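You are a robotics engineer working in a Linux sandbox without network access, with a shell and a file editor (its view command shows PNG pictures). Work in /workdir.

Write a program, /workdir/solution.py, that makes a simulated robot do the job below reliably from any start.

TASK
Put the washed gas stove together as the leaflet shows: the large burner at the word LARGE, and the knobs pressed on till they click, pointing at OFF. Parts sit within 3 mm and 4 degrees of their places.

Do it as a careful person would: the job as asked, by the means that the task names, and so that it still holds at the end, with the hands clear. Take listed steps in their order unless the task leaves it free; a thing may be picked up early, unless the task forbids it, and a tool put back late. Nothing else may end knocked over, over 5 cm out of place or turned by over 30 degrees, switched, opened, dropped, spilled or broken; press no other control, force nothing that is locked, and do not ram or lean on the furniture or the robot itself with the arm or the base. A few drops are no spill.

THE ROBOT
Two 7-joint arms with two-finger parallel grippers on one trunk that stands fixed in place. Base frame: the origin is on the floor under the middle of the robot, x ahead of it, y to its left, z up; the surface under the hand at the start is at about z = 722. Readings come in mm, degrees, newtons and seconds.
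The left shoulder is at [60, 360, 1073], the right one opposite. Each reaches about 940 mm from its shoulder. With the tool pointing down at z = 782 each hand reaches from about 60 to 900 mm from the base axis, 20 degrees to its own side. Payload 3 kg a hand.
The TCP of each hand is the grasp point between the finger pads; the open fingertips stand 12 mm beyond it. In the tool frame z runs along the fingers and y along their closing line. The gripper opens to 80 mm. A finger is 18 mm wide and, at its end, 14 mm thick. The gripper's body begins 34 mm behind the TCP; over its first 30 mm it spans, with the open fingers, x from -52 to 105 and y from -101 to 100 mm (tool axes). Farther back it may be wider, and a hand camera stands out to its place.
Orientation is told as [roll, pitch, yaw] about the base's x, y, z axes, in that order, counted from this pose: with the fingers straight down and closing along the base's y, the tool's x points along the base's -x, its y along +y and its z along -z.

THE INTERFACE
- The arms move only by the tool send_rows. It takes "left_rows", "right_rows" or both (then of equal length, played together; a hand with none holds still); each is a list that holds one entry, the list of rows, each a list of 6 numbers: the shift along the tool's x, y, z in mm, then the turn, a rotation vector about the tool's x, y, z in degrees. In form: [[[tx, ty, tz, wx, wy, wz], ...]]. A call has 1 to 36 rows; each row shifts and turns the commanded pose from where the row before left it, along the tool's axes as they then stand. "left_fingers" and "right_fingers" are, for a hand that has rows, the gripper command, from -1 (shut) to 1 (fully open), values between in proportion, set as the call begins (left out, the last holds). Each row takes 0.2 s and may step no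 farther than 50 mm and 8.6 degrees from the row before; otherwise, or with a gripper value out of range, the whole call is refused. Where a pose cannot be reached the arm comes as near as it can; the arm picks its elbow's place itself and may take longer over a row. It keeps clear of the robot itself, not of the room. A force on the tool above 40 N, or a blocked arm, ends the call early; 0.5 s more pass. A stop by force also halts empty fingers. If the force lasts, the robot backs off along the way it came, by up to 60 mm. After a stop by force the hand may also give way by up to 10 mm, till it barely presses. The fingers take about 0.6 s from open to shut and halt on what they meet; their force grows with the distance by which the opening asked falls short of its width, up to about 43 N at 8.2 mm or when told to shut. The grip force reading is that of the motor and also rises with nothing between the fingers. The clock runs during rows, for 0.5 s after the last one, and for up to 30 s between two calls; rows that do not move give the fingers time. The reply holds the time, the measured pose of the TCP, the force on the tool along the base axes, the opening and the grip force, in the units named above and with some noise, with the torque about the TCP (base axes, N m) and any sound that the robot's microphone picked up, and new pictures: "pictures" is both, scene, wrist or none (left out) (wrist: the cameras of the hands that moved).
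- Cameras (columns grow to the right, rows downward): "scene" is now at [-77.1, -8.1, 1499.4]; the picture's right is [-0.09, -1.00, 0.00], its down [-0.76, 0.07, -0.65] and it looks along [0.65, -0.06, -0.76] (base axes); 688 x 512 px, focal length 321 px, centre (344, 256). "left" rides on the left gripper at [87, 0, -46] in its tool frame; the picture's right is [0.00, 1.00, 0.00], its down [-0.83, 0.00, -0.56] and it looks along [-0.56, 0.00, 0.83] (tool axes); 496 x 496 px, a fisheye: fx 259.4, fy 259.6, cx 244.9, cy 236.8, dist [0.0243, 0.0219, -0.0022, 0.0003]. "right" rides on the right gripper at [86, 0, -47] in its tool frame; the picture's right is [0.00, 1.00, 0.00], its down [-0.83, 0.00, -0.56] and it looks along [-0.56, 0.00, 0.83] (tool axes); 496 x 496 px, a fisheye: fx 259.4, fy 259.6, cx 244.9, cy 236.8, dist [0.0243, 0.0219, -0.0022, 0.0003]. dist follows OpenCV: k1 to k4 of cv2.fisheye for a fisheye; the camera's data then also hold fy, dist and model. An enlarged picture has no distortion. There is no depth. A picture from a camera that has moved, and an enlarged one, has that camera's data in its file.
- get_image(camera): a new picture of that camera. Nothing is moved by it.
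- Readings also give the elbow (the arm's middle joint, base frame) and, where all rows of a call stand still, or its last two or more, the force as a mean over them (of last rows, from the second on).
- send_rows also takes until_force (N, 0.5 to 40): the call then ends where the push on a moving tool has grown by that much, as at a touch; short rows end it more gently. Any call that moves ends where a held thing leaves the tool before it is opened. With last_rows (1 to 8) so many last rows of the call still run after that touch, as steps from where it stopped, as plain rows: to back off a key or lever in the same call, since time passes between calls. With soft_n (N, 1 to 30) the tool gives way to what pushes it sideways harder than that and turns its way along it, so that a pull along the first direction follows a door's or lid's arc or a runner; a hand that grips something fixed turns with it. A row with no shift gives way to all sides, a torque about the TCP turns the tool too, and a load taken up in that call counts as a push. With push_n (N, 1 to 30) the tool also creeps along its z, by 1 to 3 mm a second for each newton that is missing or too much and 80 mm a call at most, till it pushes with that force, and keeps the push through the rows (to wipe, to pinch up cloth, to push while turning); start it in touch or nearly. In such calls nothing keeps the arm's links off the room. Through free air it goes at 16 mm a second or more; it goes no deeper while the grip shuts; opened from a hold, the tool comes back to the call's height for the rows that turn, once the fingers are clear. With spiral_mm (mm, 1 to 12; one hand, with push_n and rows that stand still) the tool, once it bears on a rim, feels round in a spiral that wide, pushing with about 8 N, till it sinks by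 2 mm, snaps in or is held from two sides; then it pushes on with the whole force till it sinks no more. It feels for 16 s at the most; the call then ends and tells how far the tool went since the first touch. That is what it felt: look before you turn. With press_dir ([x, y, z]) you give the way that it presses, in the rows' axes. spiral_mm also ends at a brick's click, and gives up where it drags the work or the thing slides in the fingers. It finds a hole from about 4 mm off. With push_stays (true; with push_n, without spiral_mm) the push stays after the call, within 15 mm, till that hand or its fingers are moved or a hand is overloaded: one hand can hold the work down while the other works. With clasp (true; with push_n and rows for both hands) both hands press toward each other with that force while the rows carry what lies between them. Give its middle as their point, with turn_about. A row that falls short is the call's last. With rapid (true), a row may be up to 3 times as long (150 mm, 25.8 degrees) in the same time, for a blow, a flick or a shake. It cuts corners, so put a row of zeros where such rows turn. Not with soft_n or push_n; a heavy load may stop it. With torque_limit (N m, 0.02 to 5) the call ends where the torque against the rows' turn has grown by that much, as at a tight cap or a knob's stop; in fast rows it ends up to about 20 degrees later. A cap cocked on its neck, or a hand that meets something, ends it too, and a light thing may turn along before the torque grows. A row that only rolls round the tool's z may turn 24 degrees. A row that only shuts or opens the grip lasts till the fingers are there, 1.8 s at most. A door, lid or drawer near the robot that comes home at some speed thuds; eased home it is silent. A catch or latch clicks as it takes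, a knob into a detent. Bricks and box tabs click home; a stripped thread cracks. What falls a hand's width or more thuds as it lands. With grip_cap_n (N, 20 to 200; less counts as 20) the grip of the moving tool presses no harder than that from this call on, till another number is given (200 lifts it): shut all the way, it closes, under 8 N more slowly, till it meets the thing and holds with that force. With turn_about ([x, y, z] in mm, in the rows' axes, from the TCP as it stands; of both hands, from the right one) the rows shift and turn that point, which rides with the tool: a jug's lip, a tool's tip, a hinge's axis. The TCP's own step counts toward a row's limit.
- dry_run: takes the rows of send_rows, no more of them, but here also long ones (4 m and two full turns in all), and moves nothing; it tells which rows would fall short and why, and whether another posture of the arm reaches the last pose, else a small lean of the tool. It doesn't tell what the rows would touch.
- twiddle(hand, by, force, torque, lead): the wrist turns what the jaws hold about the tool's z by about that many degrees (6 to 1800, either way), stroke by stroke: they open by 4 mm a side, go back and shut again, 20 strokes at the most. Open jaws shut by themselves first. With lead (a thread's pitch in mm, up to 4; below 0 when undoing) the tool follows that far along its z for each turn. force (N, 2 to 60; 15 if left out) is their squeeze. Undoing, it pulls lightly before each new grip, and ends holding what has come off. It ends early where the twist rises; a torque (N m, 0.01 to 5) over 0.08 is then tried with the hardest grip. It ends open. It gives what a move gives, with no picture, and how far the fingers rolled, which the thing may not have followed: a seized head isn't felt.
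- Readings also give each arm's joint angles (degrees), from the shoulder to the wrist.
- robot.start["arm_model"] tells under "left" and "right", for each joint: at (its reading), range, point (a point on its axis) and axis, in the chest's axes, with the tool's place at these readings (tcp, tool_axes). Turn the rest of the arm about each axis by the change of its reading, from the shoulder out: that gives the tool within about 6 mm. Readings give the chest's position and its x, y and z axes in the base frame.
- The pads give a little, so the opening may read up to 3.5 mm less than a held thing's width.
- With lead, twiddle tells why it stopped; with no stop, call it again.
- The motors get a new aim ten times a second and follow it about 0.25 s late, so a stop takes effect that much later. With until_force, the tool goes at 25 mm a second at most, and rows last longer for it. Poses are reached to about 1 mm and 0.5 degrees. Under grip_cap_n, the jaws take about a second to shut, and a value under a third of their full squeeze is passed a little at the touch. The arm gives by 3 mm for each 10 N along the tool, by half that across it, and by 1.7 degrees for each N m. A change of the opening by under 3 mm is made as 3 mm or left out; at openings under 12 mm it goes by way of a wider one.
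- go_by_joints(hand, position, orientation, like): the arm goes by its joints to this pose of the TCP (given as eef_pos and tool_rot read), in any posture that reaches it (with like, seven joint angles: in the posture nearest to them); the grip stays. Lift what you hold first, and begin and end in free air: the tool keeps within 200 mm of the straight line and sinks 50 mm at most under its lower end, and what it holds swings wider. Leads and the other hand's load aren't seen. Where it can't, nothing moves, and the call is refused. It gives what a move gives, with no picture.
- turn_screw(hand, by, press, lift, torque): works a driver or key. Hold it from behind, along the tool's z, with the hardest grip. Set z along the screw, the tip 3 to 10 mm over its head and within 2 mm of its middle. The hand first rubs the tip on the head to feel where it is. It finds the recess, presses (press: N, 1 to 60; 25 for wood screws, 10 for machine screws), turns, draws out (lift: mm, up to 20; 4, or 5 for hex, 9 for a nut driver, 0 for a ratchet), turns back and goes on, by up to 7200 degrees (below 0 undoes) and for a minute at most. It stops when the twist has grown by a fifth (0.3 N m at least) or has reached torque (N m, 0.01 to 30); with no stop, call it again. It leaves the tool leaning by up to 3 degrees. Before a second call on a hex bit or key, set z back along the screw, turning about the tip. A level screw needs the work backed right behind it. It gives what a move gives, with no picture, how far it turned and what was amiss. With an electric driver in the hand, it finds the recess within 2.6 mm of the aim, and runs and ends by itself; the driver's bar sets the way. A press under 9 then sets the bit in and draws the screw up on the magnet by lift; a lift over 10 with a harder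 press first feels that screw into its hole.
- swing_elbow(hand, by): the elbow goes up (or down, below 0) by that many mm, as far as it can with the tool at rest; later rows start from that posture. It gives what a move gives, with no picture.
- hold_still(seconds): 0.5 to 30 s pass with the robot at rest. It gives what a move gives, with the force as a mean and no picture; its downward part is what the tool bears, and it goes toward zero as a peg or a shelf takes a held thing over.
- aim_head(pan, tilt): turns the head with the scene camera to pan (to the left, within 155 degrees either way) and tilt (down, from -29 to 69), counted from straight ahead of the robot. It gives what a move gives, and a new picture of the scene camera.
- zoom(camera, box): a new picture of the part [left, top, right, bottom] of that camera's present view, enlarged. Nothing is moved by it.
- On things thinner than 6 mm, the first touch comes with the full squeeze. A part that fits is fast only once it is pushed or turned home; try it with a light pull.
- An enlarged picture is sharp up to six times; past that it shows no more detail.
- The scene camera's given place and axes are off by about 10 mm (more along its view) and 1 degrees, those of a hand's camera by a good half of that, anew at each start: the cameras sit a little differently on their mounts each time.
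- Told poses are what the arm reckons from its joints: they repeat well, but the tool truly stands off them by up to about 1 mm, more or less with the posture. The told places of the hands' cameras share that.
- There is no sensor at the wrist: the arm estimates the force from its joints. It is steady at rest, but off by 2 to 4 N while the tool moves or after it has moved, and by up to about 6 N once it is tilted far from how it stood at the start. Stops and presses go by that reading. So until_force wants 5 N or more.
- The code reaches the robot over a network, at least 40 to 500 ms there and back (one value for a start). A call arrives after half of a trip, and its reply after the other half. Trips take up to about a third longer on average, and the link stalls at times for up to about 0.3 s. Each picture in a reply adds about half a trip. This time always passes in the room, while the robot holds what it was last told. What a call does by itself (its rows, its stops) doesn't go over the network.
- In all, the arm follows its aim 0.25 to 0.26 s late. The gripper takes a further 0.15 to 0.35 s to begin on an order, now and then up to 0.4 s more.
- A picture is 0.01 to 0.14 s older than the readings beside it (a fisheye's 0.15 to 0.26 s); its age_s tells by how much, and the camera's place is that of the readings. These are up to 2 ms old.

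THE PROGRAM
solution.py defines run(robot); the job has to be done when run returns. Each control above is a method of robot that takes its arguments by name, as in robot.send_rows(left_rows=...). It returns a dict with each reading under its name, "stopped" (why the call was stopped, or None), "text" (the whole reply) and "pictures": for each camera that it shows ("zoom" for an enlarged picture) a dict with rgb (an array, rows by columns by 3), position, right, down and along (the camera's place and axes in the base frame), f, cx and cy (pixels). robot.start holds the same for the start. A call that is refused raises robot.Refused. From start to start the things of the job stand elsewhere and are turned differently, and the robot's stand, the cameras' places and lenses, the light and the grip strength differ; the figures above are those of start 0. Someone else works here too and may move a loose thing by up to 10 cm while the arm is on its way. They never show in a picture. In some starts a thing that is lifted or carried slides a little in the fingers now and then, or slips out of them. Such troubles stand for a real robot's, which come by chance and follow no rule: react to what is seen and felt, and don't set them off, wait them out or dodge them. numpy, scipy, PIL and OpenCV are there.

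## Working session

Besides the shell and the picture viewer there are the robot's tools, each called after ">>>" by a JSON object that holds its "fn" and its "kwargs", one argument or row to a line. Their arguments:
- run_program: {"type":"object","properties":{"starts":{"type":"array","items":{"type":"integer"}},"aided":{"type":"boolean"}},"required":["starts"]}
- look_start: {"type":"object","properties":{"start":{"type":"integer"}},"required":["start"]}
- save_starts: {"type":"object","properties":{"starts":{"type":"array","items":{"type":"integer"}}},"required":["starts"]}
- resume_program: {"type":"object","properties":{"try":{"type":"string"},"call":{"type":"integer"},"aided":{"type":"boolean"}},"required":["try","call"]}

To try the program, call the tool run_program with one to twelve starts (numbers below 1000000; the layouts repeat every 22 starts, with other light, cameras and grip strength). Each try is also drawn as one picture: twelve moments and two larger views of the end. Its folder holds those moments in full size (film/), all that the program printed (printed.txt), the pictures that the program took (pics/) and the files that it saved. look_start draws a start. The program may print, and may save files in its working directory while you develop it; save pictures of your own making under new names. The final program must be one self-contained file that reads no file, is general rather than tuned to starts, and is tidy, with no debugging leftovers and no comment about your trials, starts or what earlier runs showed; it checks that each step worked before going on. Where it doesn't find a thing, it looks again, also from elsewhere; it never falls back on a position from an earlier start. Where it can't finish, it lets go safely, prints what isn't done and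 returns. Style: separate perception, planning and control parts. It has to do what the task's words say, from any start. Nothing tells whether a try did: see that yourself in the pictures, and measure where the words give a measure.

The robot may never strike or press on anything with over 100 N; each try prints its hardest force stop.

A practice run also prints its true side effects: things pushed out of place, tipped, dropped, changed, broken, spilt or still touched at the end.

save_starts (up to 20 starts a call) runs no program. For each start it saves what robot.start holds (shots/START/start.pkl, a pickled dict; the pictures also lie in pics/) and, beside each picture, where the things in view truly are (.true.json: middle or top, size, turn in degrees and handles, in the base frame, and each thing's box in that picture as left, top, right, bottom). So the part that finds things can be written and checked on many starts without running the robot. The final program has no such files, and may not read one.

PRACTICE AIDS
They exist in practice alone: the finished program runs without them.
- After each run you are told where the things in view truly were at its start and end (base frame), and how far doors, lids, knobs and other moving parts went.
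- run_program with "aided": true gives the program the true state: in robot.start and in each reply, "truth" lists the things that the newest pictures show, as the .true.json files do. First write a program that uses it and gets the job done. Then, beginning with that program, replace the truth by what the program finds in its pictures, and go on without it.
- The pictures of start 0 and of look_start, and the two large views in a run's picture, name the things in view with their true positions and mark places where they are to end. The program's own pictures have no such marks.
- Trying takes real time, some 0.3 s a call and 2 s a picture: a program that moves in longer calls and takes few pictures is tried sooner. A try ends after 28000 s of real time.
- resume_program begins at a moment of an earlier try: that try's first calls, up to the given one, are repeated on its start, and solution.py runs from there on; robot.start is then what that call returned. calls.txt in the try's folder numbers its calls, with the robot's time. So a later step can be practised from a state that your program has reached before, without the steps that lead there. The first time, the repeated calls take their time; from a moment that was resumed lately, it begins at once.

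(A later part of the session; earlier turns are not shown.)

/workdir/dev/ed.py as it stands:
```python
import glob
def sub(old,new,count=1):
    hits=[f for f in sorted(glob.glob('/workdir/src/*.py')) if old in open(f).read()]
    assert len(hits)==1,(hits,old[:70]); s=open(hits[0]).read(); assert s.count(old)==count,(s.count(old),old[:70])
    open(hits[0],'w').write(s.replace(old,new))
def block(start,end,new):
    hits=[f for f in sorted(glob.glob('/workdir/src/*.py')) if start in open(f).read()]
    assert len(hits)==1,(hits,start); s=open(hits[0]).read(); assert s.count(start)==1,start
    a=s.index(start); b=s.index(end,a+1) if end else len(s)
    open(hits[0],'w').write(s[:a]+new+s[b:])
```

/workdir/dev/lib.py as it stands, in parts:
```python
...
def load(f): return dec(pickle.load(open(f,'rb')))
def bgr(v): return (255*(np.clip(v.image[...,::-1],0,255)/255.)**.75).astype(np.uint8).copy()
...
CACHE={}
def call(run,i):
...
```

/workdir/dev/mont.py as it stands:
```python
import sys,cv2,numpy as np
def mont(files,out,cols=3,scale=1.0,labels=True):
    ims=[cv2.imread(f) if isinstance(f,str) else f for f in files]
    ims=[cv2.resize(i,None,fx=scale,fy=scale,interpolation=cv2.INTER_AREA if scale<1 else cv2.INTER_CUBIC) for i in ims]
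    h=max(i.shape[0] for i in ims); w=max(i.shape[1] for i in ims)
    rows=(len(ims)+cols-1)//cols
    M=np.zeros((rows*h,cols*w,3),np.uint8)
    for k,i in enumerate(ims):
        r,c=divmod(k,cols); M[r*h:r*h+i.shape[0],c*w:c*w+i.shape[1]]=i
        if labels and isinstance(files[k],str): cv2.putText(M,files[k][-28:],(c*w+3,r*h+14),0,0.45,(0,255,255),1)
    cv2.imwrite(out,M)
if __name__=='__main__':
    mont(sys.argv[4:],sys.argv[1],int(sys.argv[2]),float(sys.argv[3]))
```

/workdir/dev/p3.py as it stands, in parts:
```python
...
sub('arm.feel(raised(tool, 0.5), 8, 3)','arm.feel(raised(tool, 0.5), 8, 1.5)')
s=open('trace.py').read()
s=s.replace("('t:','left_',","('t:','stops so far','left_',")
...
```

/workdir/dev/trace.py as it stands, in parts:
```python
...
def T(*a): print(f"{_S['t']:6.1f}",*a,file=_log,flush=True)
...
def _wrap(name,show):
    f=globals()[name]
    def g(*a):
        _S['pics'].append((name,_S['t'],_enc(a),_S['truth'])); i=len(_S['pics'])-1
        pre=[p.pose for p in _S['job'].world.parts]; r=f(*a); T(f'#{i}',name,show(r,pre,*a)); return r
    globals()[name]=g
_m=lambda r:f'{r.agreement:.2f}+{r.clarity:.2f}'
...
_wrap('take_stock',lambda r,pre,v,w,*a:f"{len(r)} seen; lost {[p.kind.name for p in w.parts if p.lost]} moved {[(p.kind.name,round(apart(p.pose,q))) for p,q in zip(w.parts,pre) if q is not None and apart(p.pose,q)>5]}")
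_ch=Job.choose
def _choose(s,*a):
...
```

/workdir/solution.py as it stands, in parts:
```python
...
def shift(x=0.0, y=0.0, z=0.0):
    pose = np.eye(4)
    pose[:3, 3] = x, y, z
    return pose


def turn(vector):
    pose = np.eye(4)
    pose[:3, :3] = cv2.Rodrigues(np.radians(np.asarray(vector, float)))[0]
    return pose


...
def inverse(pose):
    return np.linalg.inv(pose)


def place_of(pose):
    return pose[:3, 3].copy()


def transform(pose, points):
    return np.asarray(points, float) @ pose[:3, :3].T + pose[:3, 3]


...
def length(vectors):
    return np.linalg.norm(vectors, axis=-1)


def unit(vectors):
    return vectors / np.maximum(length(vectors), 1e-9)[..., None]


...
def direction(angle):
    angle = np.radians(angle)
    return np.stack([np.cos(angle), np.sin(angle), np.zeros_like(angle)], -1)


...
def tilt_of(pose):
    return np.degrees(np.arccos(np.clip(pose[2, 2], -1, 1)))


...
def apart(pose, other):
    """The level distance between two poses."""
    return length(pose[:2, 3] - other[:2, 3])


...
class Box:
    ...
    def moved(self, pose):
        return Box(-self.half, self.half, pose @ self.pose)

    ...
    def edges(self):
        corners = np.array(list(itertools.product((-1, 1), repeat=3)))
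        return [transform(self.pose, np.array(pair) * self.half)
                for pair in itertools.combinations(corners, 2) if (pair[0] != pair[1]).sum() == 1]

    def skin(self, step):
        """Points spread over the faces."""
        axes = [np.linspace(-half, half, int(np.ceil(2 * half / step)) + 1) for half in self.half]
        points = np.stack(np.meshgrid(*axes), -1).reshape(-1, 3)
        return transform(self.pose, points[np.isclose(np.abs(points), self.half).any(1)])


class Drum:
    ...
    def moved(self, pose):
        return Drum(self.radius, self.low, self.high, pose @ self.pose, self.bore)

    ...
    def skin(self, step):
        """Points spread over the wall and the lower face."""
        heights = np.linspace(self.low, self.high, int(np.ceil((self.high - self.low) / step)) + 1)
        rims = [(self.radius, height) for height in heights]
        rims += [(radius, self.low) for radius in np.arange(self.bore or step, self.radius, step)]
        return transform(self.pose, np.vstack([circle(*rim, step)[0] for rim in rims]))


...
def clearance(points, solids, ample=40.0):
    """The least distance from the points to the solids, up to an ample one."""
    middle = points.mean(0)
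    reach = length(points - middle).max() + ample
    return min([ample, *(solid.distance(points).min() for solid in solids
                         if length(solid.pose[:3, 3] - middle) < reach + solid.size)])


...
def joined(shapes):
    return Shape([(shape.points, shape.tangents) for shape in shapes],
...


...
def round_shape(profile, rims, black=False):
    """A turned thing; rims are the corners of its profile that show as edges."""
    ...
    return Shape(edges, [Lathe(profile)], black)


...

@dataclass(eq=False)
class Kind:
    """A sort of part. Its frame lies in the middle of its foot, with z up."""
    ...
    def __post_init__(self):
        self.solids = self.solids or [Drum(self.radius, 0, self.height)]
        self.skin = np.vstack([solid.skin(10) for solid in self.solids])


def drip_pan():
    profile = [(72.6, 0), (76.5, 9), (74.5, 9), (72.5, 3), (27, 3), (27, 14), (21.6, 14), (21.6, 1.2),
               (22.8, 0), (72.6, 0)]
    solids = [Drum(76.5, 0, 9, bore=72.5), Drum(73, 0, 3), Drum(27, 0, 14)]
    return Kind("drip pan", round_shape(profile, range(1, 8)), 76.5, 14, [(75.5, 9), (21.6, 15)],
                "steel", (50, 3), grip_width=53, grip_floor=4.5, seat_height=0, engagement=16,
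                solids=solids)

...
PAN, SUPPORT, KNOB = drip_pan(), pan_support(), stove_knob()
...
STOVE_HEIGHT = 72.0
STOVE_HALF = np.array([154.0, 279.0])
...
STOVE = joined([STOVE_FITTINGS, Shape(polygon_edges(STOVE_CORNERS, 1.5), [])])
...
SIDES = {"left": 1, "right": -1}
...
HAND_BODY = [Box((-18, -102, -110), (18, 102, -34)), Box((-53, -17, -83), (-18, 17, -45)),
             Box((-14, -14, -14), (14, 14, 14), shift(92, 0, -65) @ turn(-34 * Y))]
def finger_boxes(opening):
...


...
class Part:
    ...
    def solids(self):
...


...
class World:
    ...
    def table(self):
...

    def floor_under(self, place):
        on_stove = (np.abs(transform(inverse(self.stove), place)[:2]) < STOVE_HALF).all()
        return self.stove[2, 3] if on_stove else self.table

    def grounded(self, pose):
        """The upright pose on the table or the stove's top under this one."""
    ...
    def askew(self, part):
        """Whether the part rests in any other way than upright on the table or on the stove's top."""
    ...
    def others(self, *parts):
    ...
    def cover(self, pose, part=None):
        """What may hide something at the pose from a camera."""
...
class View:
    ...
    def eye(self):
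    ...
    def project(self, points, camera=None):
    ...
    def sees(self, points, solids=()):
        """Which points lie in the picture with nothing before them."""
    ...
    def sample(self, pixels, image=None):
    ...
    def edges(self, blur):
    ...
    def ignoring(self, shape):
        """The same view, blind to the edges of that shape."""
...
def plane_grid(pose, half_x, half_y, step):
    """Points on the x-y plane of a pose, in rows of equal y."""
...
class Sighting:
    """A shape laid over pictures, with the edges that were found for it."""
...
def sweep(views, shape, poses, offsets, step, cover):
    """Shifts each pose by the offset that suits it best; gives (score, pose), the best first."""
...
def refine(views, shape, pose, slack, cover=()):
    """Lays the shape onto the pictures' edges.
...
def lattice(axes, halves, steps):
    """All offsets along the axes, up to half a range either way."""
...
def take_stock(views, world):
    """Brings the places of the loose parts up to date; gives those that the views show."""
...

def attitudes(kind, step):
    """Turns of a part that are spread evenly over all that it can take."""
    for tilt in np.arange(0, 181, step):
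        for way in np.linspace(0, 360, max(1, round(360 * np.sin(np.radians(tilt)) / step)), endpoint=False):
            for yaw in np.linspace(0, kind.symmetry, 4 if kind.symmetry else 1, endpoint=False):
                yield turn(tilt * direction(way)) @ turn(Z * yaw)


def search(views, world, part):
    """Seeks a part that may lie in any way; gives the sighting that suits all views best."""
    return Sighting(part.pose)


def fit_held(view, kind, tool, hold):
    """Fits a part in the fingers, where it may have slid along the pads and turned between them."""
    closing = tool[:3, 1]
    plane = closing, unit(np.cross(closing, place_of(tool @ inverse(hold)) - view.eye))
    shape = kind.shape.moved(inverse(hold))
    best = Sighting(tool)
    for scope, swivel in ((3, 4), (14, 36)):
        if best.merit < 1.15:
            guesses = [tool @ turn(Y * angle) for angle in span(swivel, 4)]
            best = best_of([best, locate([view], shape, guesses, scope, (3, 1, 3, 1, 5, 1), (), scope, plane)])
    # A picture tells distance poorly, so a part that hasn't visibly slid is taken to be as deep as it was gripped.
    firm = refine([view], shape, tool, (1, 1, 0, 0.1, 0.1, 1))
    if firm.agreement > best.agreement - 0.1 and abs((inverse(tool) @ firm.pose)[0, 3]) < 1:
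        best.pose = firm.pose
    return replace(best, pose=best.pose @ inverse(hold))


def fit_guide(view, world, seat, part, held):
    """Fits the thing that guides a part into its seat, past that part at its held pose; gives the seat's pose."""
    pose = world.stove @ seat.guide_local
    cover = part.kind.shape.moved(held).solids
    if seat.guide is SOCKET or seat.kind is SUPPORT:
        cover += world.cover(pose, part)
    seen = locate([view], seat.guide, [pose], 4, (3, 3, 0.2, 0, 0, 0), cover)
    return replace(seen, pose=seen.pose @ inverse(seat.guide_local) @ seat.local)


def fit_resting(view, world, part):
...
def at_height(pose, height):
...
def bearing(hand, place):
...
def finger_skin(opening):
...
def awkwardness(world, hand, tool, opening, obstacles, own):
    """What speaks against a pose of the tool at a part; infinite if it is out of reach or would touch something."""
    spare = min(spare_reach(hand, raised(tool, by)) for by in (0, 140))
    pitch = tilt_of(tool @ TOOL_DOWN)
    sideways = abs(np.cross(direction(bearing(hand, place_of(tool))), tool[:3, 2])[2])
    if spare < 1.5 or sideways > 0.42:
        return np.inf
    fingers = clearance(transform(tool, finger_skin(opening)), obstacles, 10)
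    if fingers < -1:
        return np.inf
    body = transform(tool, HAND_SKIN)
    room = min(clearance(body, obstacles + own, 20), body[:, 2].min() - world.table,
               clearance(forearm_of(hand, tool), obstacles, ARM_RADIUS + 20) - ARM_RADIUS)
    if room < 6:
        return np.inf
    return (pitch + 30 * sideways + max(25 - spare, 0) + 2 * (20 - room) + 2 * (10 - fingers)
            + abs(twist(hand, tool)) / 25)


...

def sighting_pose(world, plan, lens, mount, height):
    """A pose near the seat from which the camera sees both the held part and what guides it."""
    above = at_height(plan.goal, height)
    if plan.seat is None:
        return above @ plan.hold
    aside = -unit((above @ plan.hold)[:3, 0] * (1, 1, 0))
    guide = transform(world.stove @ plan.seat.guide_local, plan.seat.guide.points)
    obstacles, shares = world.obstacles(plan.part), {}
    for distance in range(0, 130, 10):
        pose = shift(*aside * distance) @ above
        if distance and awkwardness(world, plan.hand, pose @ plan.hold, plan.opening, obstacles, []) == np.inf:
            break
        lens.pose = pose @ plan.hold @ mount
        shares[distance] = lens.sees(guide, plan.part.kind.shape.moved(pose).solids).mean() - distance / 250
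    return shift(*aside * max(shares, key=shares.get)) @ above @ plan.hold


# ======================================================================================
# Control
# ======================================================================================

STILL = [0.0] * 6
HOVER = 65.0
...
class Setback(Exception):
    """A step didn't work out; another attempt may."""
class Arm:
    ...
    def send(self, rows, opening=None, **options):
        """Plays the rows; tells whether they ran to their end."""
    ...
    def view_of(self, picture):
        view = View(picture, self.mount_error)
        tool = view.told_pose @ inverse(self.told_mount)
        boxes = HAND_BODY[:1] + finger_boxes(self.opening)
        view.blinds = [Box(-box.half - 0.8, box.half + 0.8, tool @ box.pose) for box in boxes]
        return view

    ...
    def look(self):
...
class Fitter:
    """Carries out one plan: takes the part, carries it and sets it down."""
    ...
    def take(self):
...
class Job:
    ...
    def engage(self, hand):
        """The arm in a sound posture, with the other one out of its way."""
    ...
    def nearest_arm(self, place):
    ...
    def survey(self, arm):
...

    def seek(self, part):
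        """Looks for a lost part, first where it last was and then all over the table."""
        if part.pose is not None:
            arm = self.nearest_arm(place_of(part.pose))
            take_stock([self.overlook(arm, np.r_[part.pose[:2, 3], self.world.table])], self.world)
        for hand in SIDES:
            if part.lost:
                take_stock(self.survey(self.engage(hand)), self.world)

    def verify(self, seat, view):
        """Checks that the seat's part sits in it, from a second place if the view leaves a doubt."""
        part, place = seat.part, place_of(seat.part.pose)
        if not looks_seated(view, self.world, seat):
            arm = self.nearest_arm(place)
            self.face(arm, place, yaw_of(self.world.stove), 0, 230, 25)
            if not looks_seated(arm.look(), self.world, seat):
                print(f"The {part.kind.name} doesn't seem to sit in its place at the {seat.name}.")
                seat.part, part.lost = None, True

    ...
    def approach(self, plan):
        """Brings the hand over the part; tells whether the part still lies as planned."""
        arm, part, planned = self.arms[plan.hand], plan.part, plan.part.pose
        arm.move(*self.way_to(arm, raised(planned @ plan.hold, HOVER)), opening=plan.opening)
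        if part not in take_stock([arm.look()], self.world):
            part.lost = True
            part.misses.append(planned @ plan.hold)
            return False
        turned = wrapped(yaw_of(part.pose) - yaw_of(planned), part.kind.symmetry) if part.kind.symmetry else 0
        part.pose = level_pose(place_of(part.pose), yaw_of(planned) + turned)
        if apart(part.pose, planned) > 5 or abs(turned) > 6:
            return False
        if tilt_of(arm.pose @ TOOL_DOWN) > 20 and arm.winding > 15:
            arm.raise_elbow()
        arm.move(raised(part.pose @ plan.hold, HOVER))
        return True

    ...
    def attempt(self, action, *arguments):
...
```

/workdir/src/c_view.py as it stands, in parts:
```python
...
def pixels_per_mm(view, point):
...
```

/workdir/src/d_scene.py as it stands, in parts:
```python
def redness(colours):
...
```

View /workdir/dev/v.png

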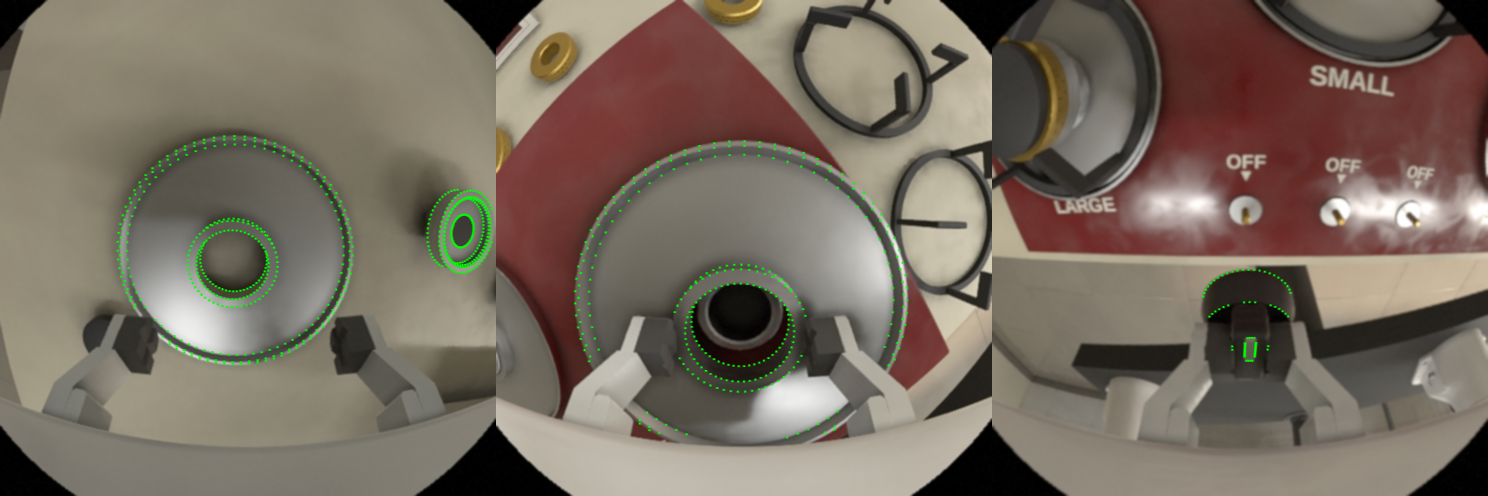

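```bash
cd /workdir/dev && cat > p5.py <<'EOF'
from ed import *
block('def sighting_pose(',None,'''def sighting_pose(world, plan, lens, mount, height):
    """A pose over the stove, near the seat, from which the camera sees both the held part and what guides it."""
    above = at_height(plan.goal, height)
    if plan.seat is None:
        return above @ plan.hold
    ahead = -unit((above @ plan.hold)[:3, 0] * (1, 1, 0))
    guide = transform(world.stove @ plan.seat.guide_local, plan.seat.guide.points)
    obstacles = world.obstacles(plan.part)

    def worth(pose):
        lens.pose = pose @ plan.hold @ mount
        shown = lens.sees(guide, plan.part.kind.shape.moved(pose).solids + hand_blinds(pose @ plan.hold, plan.opening))
        return shown.mean() + min(shown.mean(), 0.25) * 3 - apart(pose, above) / 250

    poses = [shift(*offset) @ above for offset in lattice((ahead, np.cross(Z, ahead)), (120, 120), (10, 40))]
    poses = sorted((pose for pose in poses if world.over_stove(place_of(pose), 15)), key=worth, reverse=True)
    return next((pose for pose in poses
                 if awkwardness(world, plan.hand, pose @ plan.hold, plan.opening, obstacles, []) < np.inf),
                above) @ plan.hold


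''')
sub('''    def floor_under(self, place):
        on_stove = (np.abs(transform(inverse(self.stove), place)[:2]) < STOVE_HALF).all()
        return self.stove[2, 3] if on_stove else self.table
''','''    def over_stove(self, places, margin=0.0):
        return (np.abs(transform(inverse(self.stove), places)[..., :2]) < STOVE_HALF - margin).all(-1)

    def floor_under(self, places):
        return self.table + STOVE_HEIGHT * self.over_stove(places)
''')
sub('''@dataclass(eq=False)
class Part:''','''def hand_blinds(tool, opening):
    """The parts of a hand that block its own camera's view."""
    return [Box(-box.half - 0.8, box.half + 0.8, tool @ box.pose) for box in HAND_BODY[:1] + finger_boxes(opening)]


@dataclass(eq=False)
class Part:''')
sub('''        tool = view.told_pose @ inverse(self.told_mount)
        boxes = HAND_BODY[:1] + finger_boxes(self.opening)
        view.blinds = [Box(-box.half - 0.8, box.half + 0.8, tool @ box.pose) for box in boxes]
''','''        view.blinds = hand_blinds(view.told_pose @ inverse(self.told_mount), self.opening)
''')
sub('''        self.skin = np.vstack([solid.skin(10) for solid in self.solids])
''','''        self.skin = np.vstack([solid.skin(10) for solid in self.solids])

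    @functools.cached_property
    def all_round(self):
        """Its shape with the edges of its underside too."""
        if self.symmetry:
            return self.shape
        profile = self.shape.solids[0].profile
        return round_shape(profile, np.flatnonzero(profile[:-1, 0]))
''')
block('def attitudes(','def fit_held','''def attitudes(kind, step):
    """Turns of a part that are spread evenly over all that it can take."""
    for tilt in np.arange(0, 181, step):
        for way in np.linspace(0, 360, max(1, round(360 * np.sin(np.radians(tilt)) / step)), endpoint=False):
            for yaw in np.arange(0, kind.symmetry or 1, 30 if kind is SUPPORT else 60):
                yield turn(tilt * direction(way)) @ turn(Z * yaw)


def strange_places(views, world, kind, centre):
    """The places round a centre at which all views show the most edges within the size of a part."""
    step, peaks = 3.0, []
    grid = plane_grid(shift(*centre[:2]), 330, 330, step)
    disc = cv2.getStructuringElement(cv2.MORPH_ELLIPSE, (2 * round(kind.radius / step) + 3,) * 2)
    nearness = 1 / (1 + length(grid[..., :2] - centre[:2]) / 200)
    for level in world.table + np.arange(15, 150, 25):
        counts = [cv2.filter2D(view.sample(view.project(grid + Z * level), length(view.edges(1.5))), -1, disc)
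                  for view in views]
        votes = np.min(counts, axis=0) * nearness * (np.abs(level - world.floor_under(grid) - 40) < 35)
        best = (votes > 1) & (votes == cv2.dilate(votes, disc))
        peaks += zip(votes[best], grid[best] + Z * level)
    places = []
    for _, place in sorted(peaks, key=lambda peak: -peak[0]):
        if all(length(place - other) > kind.radius + 15 for other in places):
            places.append(place)
            yield place


def fit_freely(views, kind, place, cover):
    """Fits a part with its middle near a place, however it lies; gives the best few sightings."""
    foot = shift(z=-kind.height / 2)
    shape, step, angle = kind.all_round.moved(foot), max(kind.radius / 6, 4.5), 20.0
    poses = [shift(*place) @ attitude for attitude in attitudes(kind, angle)]
    found = sweep(views, shape, poses, step * lattice(np.eye(3), (3, 3, 4), (1, 1, 1)), step, cover)
    upright = [pose for _, pose in found if tilt_of(pose) < 90]
    overturned = [pose for _, pose in found if tilt_of(pose) > 90]
    axes = np.eye(3)[:3 if kind.symmetry else 2] * (1, 1, 2)
    for pose in upright[:2] + overturned[:2]:
        for share in (0.5, 0.25, 0.12):
            poses = [pose @ turn(angle * share * change) for change in lattice(axes, [1] * len(axes), (1, 1, 1))]
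            offsets = step * share * lattice(np.eye(3), (2, 2, 4), (1, 1, 1))
            score, pose = sweep(views, shape, poses, offsets, step * share, cover)[0]
        seen = refine(views, shape, pose, (5, 5, 5, 5, 5, 5 * bool(kind.symmetry)), cover)
        yield replace(seen, pose=seen.pose @ foot, clarity=score)


def can_rest(world, part, pose):
    """Whether the part would touch something at this pose, and sink into nothing."""
    points = transform(pose, part.kind.all_round.points)
    gap = min(clearance(points, world.obstacles(part)), points[:, 2].min() - world.table)
    return -4 < gap < 4


def search(views, world, part, centre):
    """Seeks a part that may lie in any way; gives the sighting that suits all views best."""
    known = joined([STOVE.moved(world.stove), *(other.kind.all_round.moved(other.pose) for other in world.others(part))])
    views, best = [view.ignoring(known) for view in views], Sighting(part.pose)
    for place in itertools.islice(strange_places(views, world, part.kind, centre), 8):
        for seen in fit_freely(views, part.kind, place, world.cover(shift(*place), part)):
            if seen.merit > best.merit and can_rest(world, part, seen.pose):
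                best = seen
        if best.merit > 1.05:
            break
    return best


''')
block('    def seek(','    def verify(','''    def circle_round(self, place):
        """Views of a place from several sides."""
        arm, views = self.nearest_arm(place), []
        for aside in (-70, 0, 70):
            if self.attempt(self.face, arm, place, bearing(arm.hand, place) + aside, 8, 260, 24):
                views.append(arm.look())
        if len(views) < 2:
            raise Setback("a place can't be seen from two sides")
        return views

    def examine(self, part, place):
        """Looks closely round a place for a lost part."""
        world = self.world
        views = self.circle_round(np.r_[place[:2], world.floor_under(place)])
        seen = search(views, world, part, place)
        if seen.merit > 0.8:
            part.pose, part.lost = seen.pose, False
            if not world.askew(part):
                part.pose = world.grounded(part.pose)

    def seek(self, part):
        """Looks for a lost part, first where it last was and then all over the table."""
        if part.pose is not None:
            self.examine(part, place_of(part.pose))
        for hand in SIDES:
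            if part.lost:
                take_stock(self.survey(self.engage(hand)), self.world)

''')
sub('''        if part not in take_stock([arm.look()], self.world):''','''        if self.world.askew(part):
            return True
        if part not in take_stock([arm.look()], self.world):''')
sub('''    if spare < 1.5 or sideways > 0.42:
        return np.inf
    fingers = clearance(transform(tool, finger_skin(opening)), obstacles, 10)
    if fingers < -1:
''','''    if spare < 1.5 or sideways > (0.42 if spare < 60 else 0.75):
        return np.inf
    tips = transform(tool, finger_skin(opening))
    fingers = clearance(tips, obstacles, 10)
    if fingers < -1 or tips[:, 2].min() < world.table:
''')
s=open('trace.py').read()
s=s.replace("_ch=Job.choose","_wrap('search',lambda r,pre,v,w,p,c:f'{p.kind.name} {_m(r)} at {place_of(r.pose)} from {c} tilt {tilt_of(r.pose):.0f}')\n_ch=Job.choose")
open('trace.py','w').write(s)
EOF
python3 p5.py; cat > drops.py <<'EOF'

_rng=None; _dropped=set(); _carry=Fitter.carry
def _dcarry(s):
    global _rng
    if _rng is None: _rng=np.random.default_rng(int(s.world.stove[2,3]*1000)%100000)
    if s.plan.seat is None or s.part in _dropped or _rng.random()>0.6:
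        _dropped.add(s.part); return _carry(s)
    _dropped.add(s.part); arm=s.arm; send=arm.send
    def bad(rows,opening=None,**k):
        del arm.send; n=int(_rng.integers(3,min(len(rows)-2,22)))
        if send(rows[:n]): send(rows[n:n+4],s.plan.opening)
        T('DROP',s.kind.name,n,len(rows)); arm.reply=dict(arm.reply,stopped='dev drop'); return False
    arm.send=bad; _carry(s)
Fitter.carry=_dcarry
ATTEMPTS_PER_STEP=9
EOF
cd ..; cat src/*.py dev/trace.py dev/drops.py > solution.py; python3 -c "import solution"
```

```text
(no output)
```

>>> {"fn": "run_program", "kwargs": {
  "starts": [3,5,10,19],
  "aided": true
}}

```text
start 3: the program ran to its end; ended at 2203 s after 923 calls; force stops 0; side effects: st support2 was dropped, not set down; st cap0 was dropped, not set down; st cap1 was dropped, not set down; st support1 was dropped, not set down; picture: runs/020_start3/film.png
truly, at the start (base frame, mm): drip pan middle [452.0, 535.0, 735.0], turned -179.0 degrees; large burner base middle [828.0, 109.0, 744.0], turned -14.0 degrees; large flame ring middle [754.0, -195.0, 736.0], turned -160.0 degrees; large burner cap middle [622.0, 464.0, 736.0], turned -29.0 degrees; pan support middle [360.0, -438.0, 759.0], turned -77.0 degrees; drip pan middle [556.0, 336.0, 735.0], turned -7.0 degrees; small burner base middle [787.0, 17.0, 744.0], turned 72.0 degrees; small flame ring middle [794.0, -366.0, 736.0], turned 1.0 degrees; small burner cap middle [419.0, 298.0, 736.0], turned -70.0 degrees; pan support middle [560.0, -466.0, 759.0], turned -100.0 degrees; drip pan middle [902.0, 291.0, 735.0], turned 152.0 degrees; small burner base middle [767.0, -90.0, 744.0], turned -105.0 degrees; small flame ring middle [712.0, -365.0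, 736.0], turned -89.0 degrees; small burner cap middle [431.0, 388.0, 736.0], turned -83.0 degrees; pan support middle [802.0, -530.0, 759.0], turned 146.0 degrees; stove knob middle [311.0, -617.0, 742.0], turned 53.0 degrees
truly, at the end (base frame, mm): 
Setback: the left arm was stopped (dev drop).
Setback: the left arm was stopped (dev drop).
Setback: the right arm was stopped (dev drop).
Setback: the right arm was stopped (dev drop).
Setback: the right arm was stopped (dev drop).
Setback: the left arm was stopped (dev drop).
Setback: the left arm was stopped (dev drop).
Setback: the left arm was stopped (dev drop).
Setback: no part of this step is within reach.
Setback: no part of this step is within reach.
Setback: no part of this step is within reach.
Setback: no part of this step is within reach.
Setback: the right arm was stopped (dev drop).
Setback: the right arm was stopped (dev drop).
Setback: the right arm was stopped (dev drop).
Setback: the right arm was stopped (dev drop).
Setback: no part of this step is within reach.
Setback: no part of this step is within reach.
Setback: no part of this step is within reach.
Setback: no part of this step is within reach.
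Setback: no part of this step is within reach.
Setback: no part of this step is within reach.
Not done: the small burner cap at the right burner, the pan support at the right burner, the knob at the right spindle.

start 5: the program ran to its end; ended at 1126 s after 429 calls; force stops 0; side effects: none; picture: runs/020_start5/film.png
truly, at the start (base frame, mm): drip pan middle [387.0, 386.0, 719.0], turned -84.0 degrees; large burner base middle [752.0, 250.0, 728.0], turned 94.0 degrees; large flame ring middle [747.0, -92.0, 720.0], turned -104.0 degrees; large burner cap middle [587.0, 551.0, 720.0], turned -44.0 degrees; pan support middle [381.0, -459.0, 743.0], turned -168.0 degrees; drip pan middle [578.0, 375.0, 719.0], turned 170.0 degrees; small burner base middle [773.0, 153.0, 728.0], turned -113.0 degrees; small flame ring middle [759.0, -230.0, 720.0], turned -91.0 degrees; small burner cap middle [437.0, 521.0, 720.0], turned -123.0 degrees; pan support middle [607.0, -455.0, 743.0], turned -80.0 degrees; drip pan middle [877.0, 394.0, 719.0], turned -82.0 degrees; small burner base middle [782.0, 53.0, 728.0], turned -67.0 degrees; small flame ring middle [820.0, -499.0, 720.0], turned -148.0 degrees; small burner cap middle [337.0, 561.0, 720.0], turned 114.0 degrees; pan support middle [906.0, -355.0, 743.0], turned -12.0 degrees; stove knob middle [342.0, -666.0, 726.0], turned -142.0 degrees
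truly, at the end (base frame, mm): drip pan middle [385.0, 65.0, 803.0], turned -114.0 degrees; large burner base middle [755.0, 253.0, 728.0], turned 97.0 degrees; large flame ring middle [747.0, -92.0, 720.0], turned -104.0 degrees; large burner cap middle [587.0, 551.0, 720.0], turned -44.0 degrees; pan support middle [381.0, -459.0, 743.0], turned -168.0 degrees; drip pan middle [472.0, -215.0, 791.0], turned 109.0 degrees; small burner base middle [472.0, -213.0, 802.0], turned -154.0 degrees; small flame ring middle [472.0, -213.0, 822.0], turned -172.0 degrees; small burner cap middle [553.0, 18.0, 800.0], turned -176.0 degrees; pan support middle [560.0, -24.0, 818.0], turned -92.0 degrees; drip pan middle [560.0, -25.0, 791.0], turned 10.0 degrees; small burner base middle [561.0, -27.0, 802.0], turned -128.0 degrees; small flame ring middle [561.0, -27.0, 822.0], turned -109.0 degrees; small burner cap middle [561.0, -27.0, 831.0], turned 33.0 degrees; pan support middle [906.0, -355.0, 743.0], turned -12.0 degrees; stove knob middle [342.0, -666.0, 726.0], turned -142.0 degrees
Setback: the left arm was stopped (dev drop).
Setback: the left arm was stopped (dev drop).
Setback: no part of this step is within reach.
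Setback: no part of this step is within reach.
Setback: no part of this step is within reach.
Setback: no part of this step is within reach.
Setback: no part of this step is within reach.
Setback: the right arm was stopped (dev drop).
Setback: the left arm was stopped (dev drop).
Setback: no part of this step is within reach.
Setback: no part of this step is within reach.
Setback: no part of this step is within reach.
Setback: no part of this step is within reach.
Setback: no part of this step is within reach.
Setback: the pan support wouldn't go into its place.
Setback: no part of this step is within reach.
Setback: no part of this step is within reach.
Setback: no part of this step is within reach.
Setback: no part of this step is within reach.
Setback: no part of this step is within reach.
Setback: no part of this step is within reach.
Setback: no part of this step is within reach.
Setback: no part of this step is within reach.
Not done: the drip pan at the left burner, the large burner base at the left burner, the large flame ring at the left burner, the large burner cap at the left burner, the small burner cap at the right burner, the pan support at the left burner, the pan support at the right burner, the knob at the left spindle, the knob at the middle spindle.

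start 10: the program ran to its end; ended at 1445 s after 623 calls; force stops 0; side effects: none; picture: runs/020_start10/film.png
truly, at the start (base frame, mm): drip pan middle [401.0, 516.0, 727.0], turned -96.0 degrees; large burner base middle [600.0, 444.0, 737.0], turned 94.0 degrees; large flame ring middle [717.0, 50.0, 729.0], turned -108.0 degrees; large burner cap middle [391.0, 720.0, 729.0], turned 179.0 degrees; pan support middle [368.0, -276.0, 751.0], turned 173.0 degrees; drip pan middle [649.0, 696.0, 727.0], turned -9.0 degrees; small burner base middle [758.0, 282.0, 737.0], turned 81.0 degrees; small flame ring middle [705.0, -120.0, 729.0], turned 21.0 degrees; small burner cap middle [568.0, 547.0, 729.0], turned -85.0 degrees; pan support middle [545.0, -289.0, 751.0], turned -76.0 degrees; drip pan middle [814.0, 479.0, 727.0], turned -63.0 degrees; small burner base middle [742.0, 137.0, 737.0], turned -96.0 degrees; small flame ring middle [824.0, -199.0, 729.0], turned 87.0 degrees; small burner cap middle [478.0, 643.0, 729.0], turned -1.0 degrees; pan support middle [785.0, -350.0, 751.0], turned -63.0 degrees; stove knob middle [335.0, -386.0, 735.0], turned 95.0 degrees
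truly, at the end (base frame, mm): 
Setback: the left arm was stopped (dev drop).
Setback: the left arm was stopped (dev drop).
Setback: the small burner base is no longer where it was seen.
Setback: the left arm was stopped (dev drop).
Setback: the left arm was stopped (dev drop).
Setback: the right arm was stopped (dev drop).
Setback: the left arm was stopped (dev drop).
Setback: no part of this step is within reach.
Setback: no part of this step is within reach.
Setback: no part of this step is within reach.
Setback: no part of this step is within reach.
Setback: no part of this step is within reach.
Setback: no part of this step is within reach.
Setback: the right arm was stopped (dev drop).
Setback: the right arm was stopped (dev drop).
Setback: the left arm was stopped (dev drop).
Setback: the right arm was stopped (dev drop).
Setback: the right arm was stopped (dev drop).
Setback: the right arm was stopped (dev drop).
Setback: no part of this step is within reach.
Setback: no part of this step is within reach.
Setback: no part of this step is within reach.
Setback: no part of this step is within reach.
Setback: no part of this step is within reach.
Not done: the small burner cap at the middle burner, the pan support at the middle burner, the knob at the middle spindle, the knob at the right spindle.

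start 19: the program ran to its end; ended at 1115 s after 491 calls; force stops 0; side effects: none; picture: runs/020_start19/film.png
truly, at the start (base frame, mm): drip pan middle [462.0, 267.0, 734.0], turned -99.0 degrees; large burner base middle [820.0, 93.0, 744.0], turned -106.0 degrees; large flame ring middle [734.0, -237.0, 736.0], turned -110.0 degrees; large burner cap middle [417.0, 416.0, 735.0], turned -178.0 degrees; pan support middle [341.0, -489.0, 758.0], turned -105.0 degrees; drip pan middle [636.0, 258.0, 734.0], turned -8.0 degrees; small burner base middle [768.0, -8.0, 744.0], turned -75.0 degrees; small flame ring middle [719.0, -326.0, 736.0], turned -98.0 degrees; small burner cap middle [618.0, 468.0, 735.0], turned -95.0 degrees; pan support middle [556.0, -533.0, 758.0], turned -106.0 degrees; drip pan middle [902.0, 329.0, 734.0], turned 97.0 degrees; small burner base middle [726.0, -137.0, 744.0], turned 83.0 degrees; small flame ring middle [755.0, -461.0, 736.0], turned -163.0 degrees; small burner cap middle [594.0, 391.0, 735.0], turned -105.0 degrees; pan support middle [767.0, -619.0, 758.0], turned 139.0 degrees; stove knob middle [285.0, -614.0, 742.0], turned -83.0 degrees
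truly, at the end (base frame, mm): drip pan middle [561.0, -144.0, 806.0], turned -128.0 degrees; large burner base middle [505.0, 57.0, 818.0], turned -55.0 degrees; large flame ring middle [506.0, 56.0, 838.0], turned -119.0 degrees; large burner cap middle [506.0, 57.0, 846.0], turned 133.0 degrees; pan support middle [341.0, -489.0, 758.0], turned -105.0 degrees; drip pan middle [506.0, 56.0, 806.0], turned -13.0 degrees; small burner base middle [756.0, -42.0, 748.0], turned -86.0 degrees; small flame ring middle [448.0, -320.0, 838.0], turned 154.0 degrees; small burner cap middle [473.0, -159.0, 808.0], turned -160.0 degrees; pan support middle [507.0, 56.0, 833.0], turned -9.0 degrees; drip pan middle [448.0, -319.0, 806.0], turned 35.0 degrees; small burner base middle [448.0, -319.0, 818.0], turned -180.0 degrees; small flame ring middle [667.0, -449.0, 736.0], turned -163.0 degrees; small burner cap middle [449.0, -320.0, 846.0], turned -173.0 degrees; pan support middle [448.0, -320.0, 833.0], turned 171.0 degrees; stove knob middle [285.0, -614.0, 742.0], turned -83.0 degrees
Setback: the left arm was stopped (dev drop).
Setback: the left arm was stopped (dev drop).
Setback: the right arm was stopped (dev drop).
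Setback: the right arm was stopped (dev drop).
Setback: the left arm was stopped (dev drop).
Setback: no part of this step is within reach.
Setback: no part of this step is within reach.
Setback: no part of this step is within reach.
Setback: the right arm was stopped (dev drop).
Setback: the left arm was stopped (dev drop).
Setback: the right arm was stopped (dev drop).
Setback: the right arm was stopped (dev drop).
Setback: no part of this step is within reach.
Setback: no part of this step is within reach.
Setback: no part of this step is within reach.
Setback: no part of this step is within reach.
Setback: no part of this step is within reach.
Setback: no part of this step is within reach.
Not done: the small burner base at the middle burner, the small flame ring at the middle burner, the small burner cap at the middle burner, the pan support at the middle burner, the knob at the left spindle.
```

```bash
cd /workdir; cat > dev/dr.py <<'EOF'
import sys,glob,re
for f in sorted(glob.glob(f'/workdir/runs/{sys.argv[1]}*/trace.txt')):
    print('==',f.split('/')[3]); n=0
    for l in open(f):
        l=re.sub(r'\s+',' ',l).replace('burner ','').replace('flame ',''); l=re.sub(r'(\d\d)\.\d?(?=[ \]])',r'\1',l)
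        if 'DROP' in l: n=0; d=' '.join(l.split()[-2:])
        elif 'search' in l:
            n+=1
            if n<=2: print(l, d if n==1 else 'again')
EOF
python3 dev/dr.py 020
```

```text
== 020_start10
 186 #8 search drip pan 0.78+0.63 at [519 241 801] from [488 204 792] tilt 7  16 21
 253 #15 search drip pan 0.82+0.59 at [508 108 804] from [532 14 792] tilt 9  15 20
 320 #22 search small base 0.72+0.66 at [687 302 719] from [757 282 720] tilt 0  again
 396 #30 search small base 0.74+0.64 at [621 182 792] from [563 72 792] tilt 1  8 19
 464 #38 search large base 0.73+0.64 at [603 436 719] from [578 413 720] tilt 0  4 19
 619 #56 search small ring 0.67+0.69 at [570 -91 793] from [463 -71 792] tilt 1  11 18
 696 #64 search small cap 0.82+0.63 at [801 74 741] from [462 13 792] tilt 34  17 26
 806 #77 search pan support 0.44+0.29 at [ 485 -338 790] from [459 -77 792] tilt 171  9 14
 916 #82 search pan support 0.40+0.28 at [ 489 -339 789] from [459 -77 792] tilt 172  11 22
1037 #90 search pan support 0.83+0.37 at [ 492 -344 782] from [459 -77 792] tilt 180  again
1112 #93 search pan support 0.67+0.42 at [400 -92 826] from [425 48 792] tilt 30  10 23
1213 #100 search knob 0.56+0.30 at [ 522 -689 737] from [ 412 -402 720] tilt 54  5 22
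1277 #103 search knob 0.82+0.65 at [ 393 -337 720 ] from [ 386 -276 720] tilt 1  11 35
1403 #111 search knob 0.49+0.40 at [293 74 736] from [406 52 792] tilt 82  14 22
== 020_start19
 187 #8 search drip pan 0.81+0.61 at [549 93 809 ] from [487 -18 799] tilt 8  9 16
 278 #15 search drip pan 0.83+0.58 at [565 -47 810] from [ 503 -159 799] tilt 2  20 34
 354 #22 search small base 0.68+0.54 at [ 619 -118 813] from [ 595 -126 799] tilt 59  14 23
 398 #25 search small base 0.67+0.41 at [743 -41 738] from [ 647 -108 799] tilt 58  10 25
 465 #27 search small base 0.65+0.60 at [742 -40 737] from [743 -41 738] tilt 59  again
 510 #30 search large base 0.68+0.65 at [750 112 725] from [732 109 727] tilt 0  6 19
 628 #42 search small ring 0.80+0.72 at [ 666 -449 726] from [ 615 -411 727] tilt 0  8 19
 780 #60 search small cap 0.60+0.44 at [ 474 -159 798] from [ 438 -269 799] tilt 3  20 30
 891 #68 search pan support 0.95+0.81 at [ 681 -606 726] from [ 607 -521 727] tilt 0  9 21
1056 #86 search knob 0.85+0.70 at [ 246 -684 726] from [ 257 -635 727] tilt 1  4 28
== 020_start3
 143 #3 search drip pan 0.72+0.59 at [588 52 807] from [590 41 800 ] tilt 6  12 15
 195 #6 search drip pan 0.76+0.65 at [418 102 799 ] from [406 -12 800 ] tilt 0  14 27
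 366 #23 search small base 0.71+0.44 at [591 -44 814] from [594 -61 800 ] tilt 54  17 20
 573 #45 search large ring 0.65+0.41 at [514 166 822] from [518 156 800 ] tilt 37  19 22
 636 #48 search small ring 0.68+0.63 at [ 654 -233 799] from [ 626 -158 800 ] tilt 1  13 23
 753 #60 search small cap 0.00+0.00 at [587 -97 800 ] from [587 -97 800 ] tilt 0  15 21
 826 #64 search large cap 0.44+0.40 at [590 377 748] from [584 275 728 ] tilt 174  7 18
 884 #67 search small cap 0.68+0.53 at [456 295 743 ] from [420 280 728 ] tilt 178  3 25
 984 #80 search pan support 0.90+0.64 at [ 802 -531 727] from [ 746 -524 728 ] tilt 0  4 23
1039 #83 search pan support 0.39+0.20 at [ 401 -106 888] from [ 582 -111 800 ] tilt 123  11 18
1148 #87 search pan support 0.35+0.00 at [ 770 -461 822] from [ 511 -220 800 ] tilt 133  again
1377 #100 search pan support 0.95+0.73 at [ 541 -446 727] from [ 511 -220 800 ] tilt 0  6 22
1419 #101 search pan support 0.77+0.38 at [ 504 -231 808] from [ 554 -301 800 ] tilt 4  again
1559 #114 search knob 0.48+0.30 at [ 225 -365 745] from [ 382 -293 800 ] tilt 64  18 36
1696 #122 search knob 0.00+0.00 at [ 382 -293 800 ] from [ 382 -293 800 ] tilt 0  again
== 020_start5
 177 #3 search drip pan 0.61+0.60 at [384 67 810] from [383 -68 783] tilt 168  12 23
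 268 #11 search drip pan 0.42+0.33 at [697 172 781] from [620 49 783] tilt 127  16 25
 366 #14 search drip pan 0.50+0.39 at [685 168 757] from [620 49 783] tilt 42  again
 533 #31 search small ring 0.73+0.66 at [ 745 -230 711] from [ 702 -229 711] tilt 1  6 19
 658 #44 search small cap 0.00+0.00 at [562 -42 783] from [562 -42 783] tilt 0  17 23
 788 #52 search small cap 0.00+0.00 at [544 26 783] from [544 26 783] tilt 0  again
```

```bash
cd /workdir/dev; cat > cases.py <<'EOF'
from lib import *
out=[]
import os
old=pickle.load(open('cases.pkl','rb')) if os.path.exists('cases.pkl') else {}
for f in sorted(glob.glob(f'/workdir/runs/{sys.argv[1]}*/calls.pkl')):
    run=f.split('/')[3]
    for i,c in enumerate(pickle.load(open(f,'rb'))):
        if c[0]=='search': old[f"{run.replace('start','')[1:]}:{i}"]=c
pickle.dump(old,open('cases.pkl','wb')); print(len(old))
EOF
python3 cases.py 020; cat >> lib.py <<'EOF'
CASES={}
def case(k):
    if not CASES: CASES.update(pickle.load(open('/workdir/dev/cases.pkl','rb')))
    CACHE['x']=CASES; return call('x',k)
def crop(v,im,c,r,n=200):
    u=v.project(c); h=r*pixels_per_mm(v,c); M=np.array([[n/2/h,0,n/2-u[0]*n/2/h],[0,n/2/h,n/2-u[1]*n/2/h]]); return cv2.warpAffine(im,M,(n,n),flags=cv2.INTER_CUBIC),M
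def tile(ims,cols):
    ims=list(ims)+[np.zeros_like(ims[0])]*(-len(ims)%cols); return np.vstack([np.hstack(ims[i:i+cols]) for i in range(0,len(ims),cols)])
EOF
cat > v2.py <<'EOF'
from lib import *
ims=[]
for k in sys.argv[1:]:
    V,W,p,c=case(k); v=V[1]; im,_=crop(v,bgr(v),c,250,330); cv2.putText(im,k+' '+p.kind.name[-8:],(3,14),0,0.5,(0,255,0)); ims.append(im)
cv2.imwrite('v.png',tile(ims,4))
EOF
python3 v2.py 20_10:64 20_10:77 20_10:100 20_10:111 20_19:60 20_3:60 20_3:64 20_3:83 20_3:114 20_5:3 20_5:11 20_5:44
```

```text
53
```

View /workdir/dev/v.png

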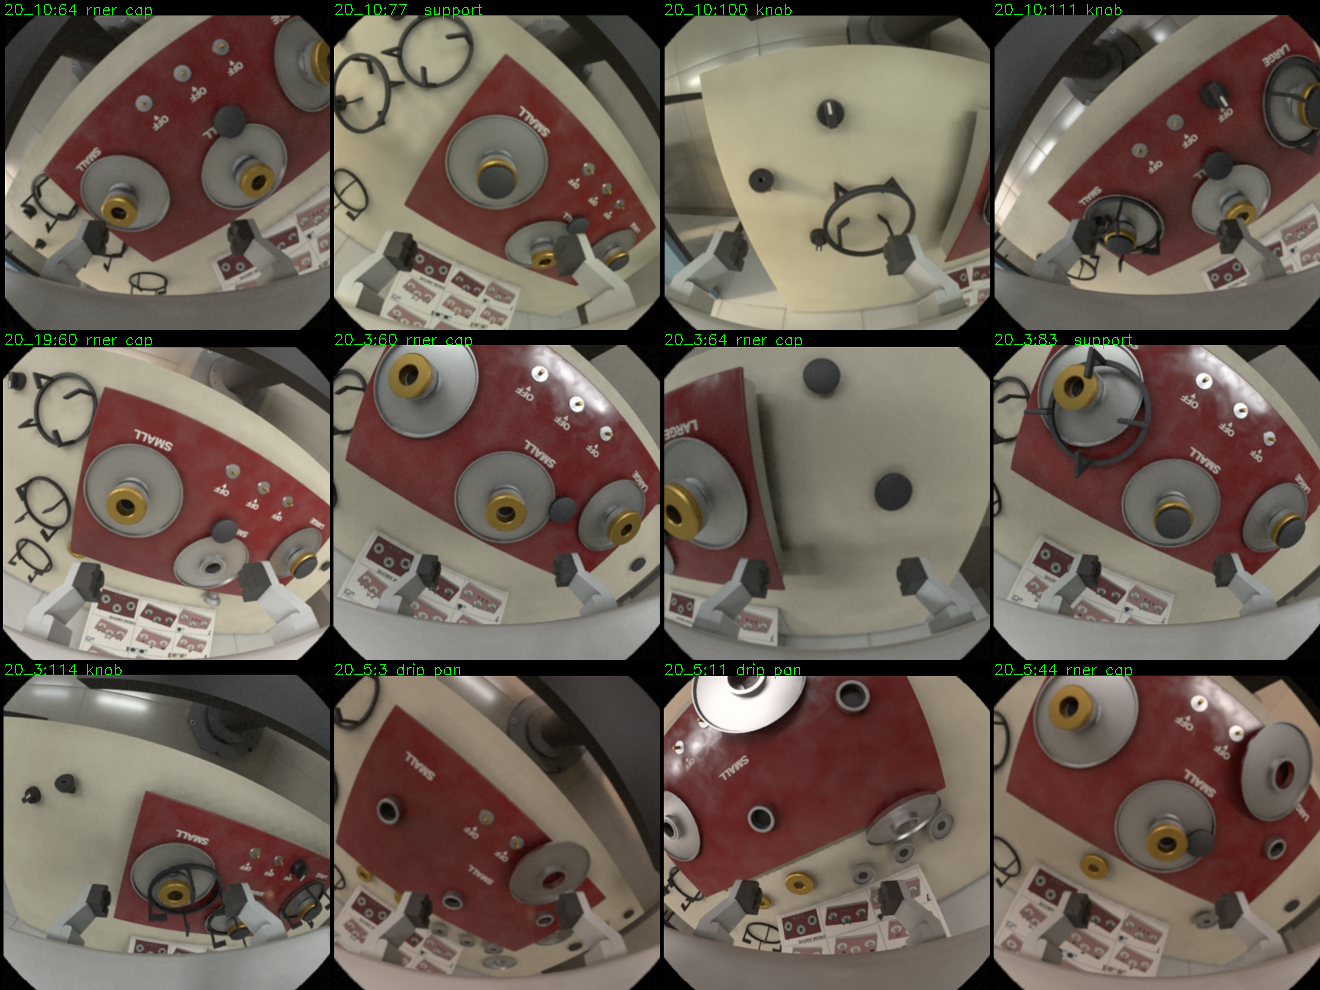

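```bash
cd /workdir/dev; cat > v3.py <<'EOF'
from lib import *
ims=[]
for k in sys.argv[1:]:
    V,W,p,c=case(k); v=V[0]; I=v.image; mx=I.max(2); grey=redness(I)<0.1
    loc=cv2.morphologyEx(mx,cv2.MORPH_CLOSE,cv2.getStructuringElement(cv2.MORPH_RECT,(75,75)))
    a=(mx<0.62*v.light)&grey; b=(mx<0.75*loc)&grey
    im=bgr(v)//2; im[a,2]=255; im[b,1]=200; cv2.putText(im,f'{k} {v.light:.0f}',(3,14),0,0.5,(255,255,255)); ims.append(cv2.resize(im,(330,330),interpolation=cv2.INTER_AREA))
cv2.imwrite('v.png',tile(ims,4))
EOF
python3 v3.py 20_10:64 20_10:111 20_19:60 20_3:60 20_3:83 20_3:114 20_5:44 20_10:77; python3 -c "
from lib import *
case('20_5:44'); print(CASES['20_5:44'][3][:1] if isinstance(CASES['20_5:44'][3],list) else CASES['20_5:44'][3].keys())"
```

```text
[{'name': 'drip pan', 'centre': [385.0, 65.0, 803.0], 'size': [151.0, 151.0, 14.0], 'yaw': -114.0, 'tilt': 9, 'foot_top_z': [779.0, 826.0]}]
```

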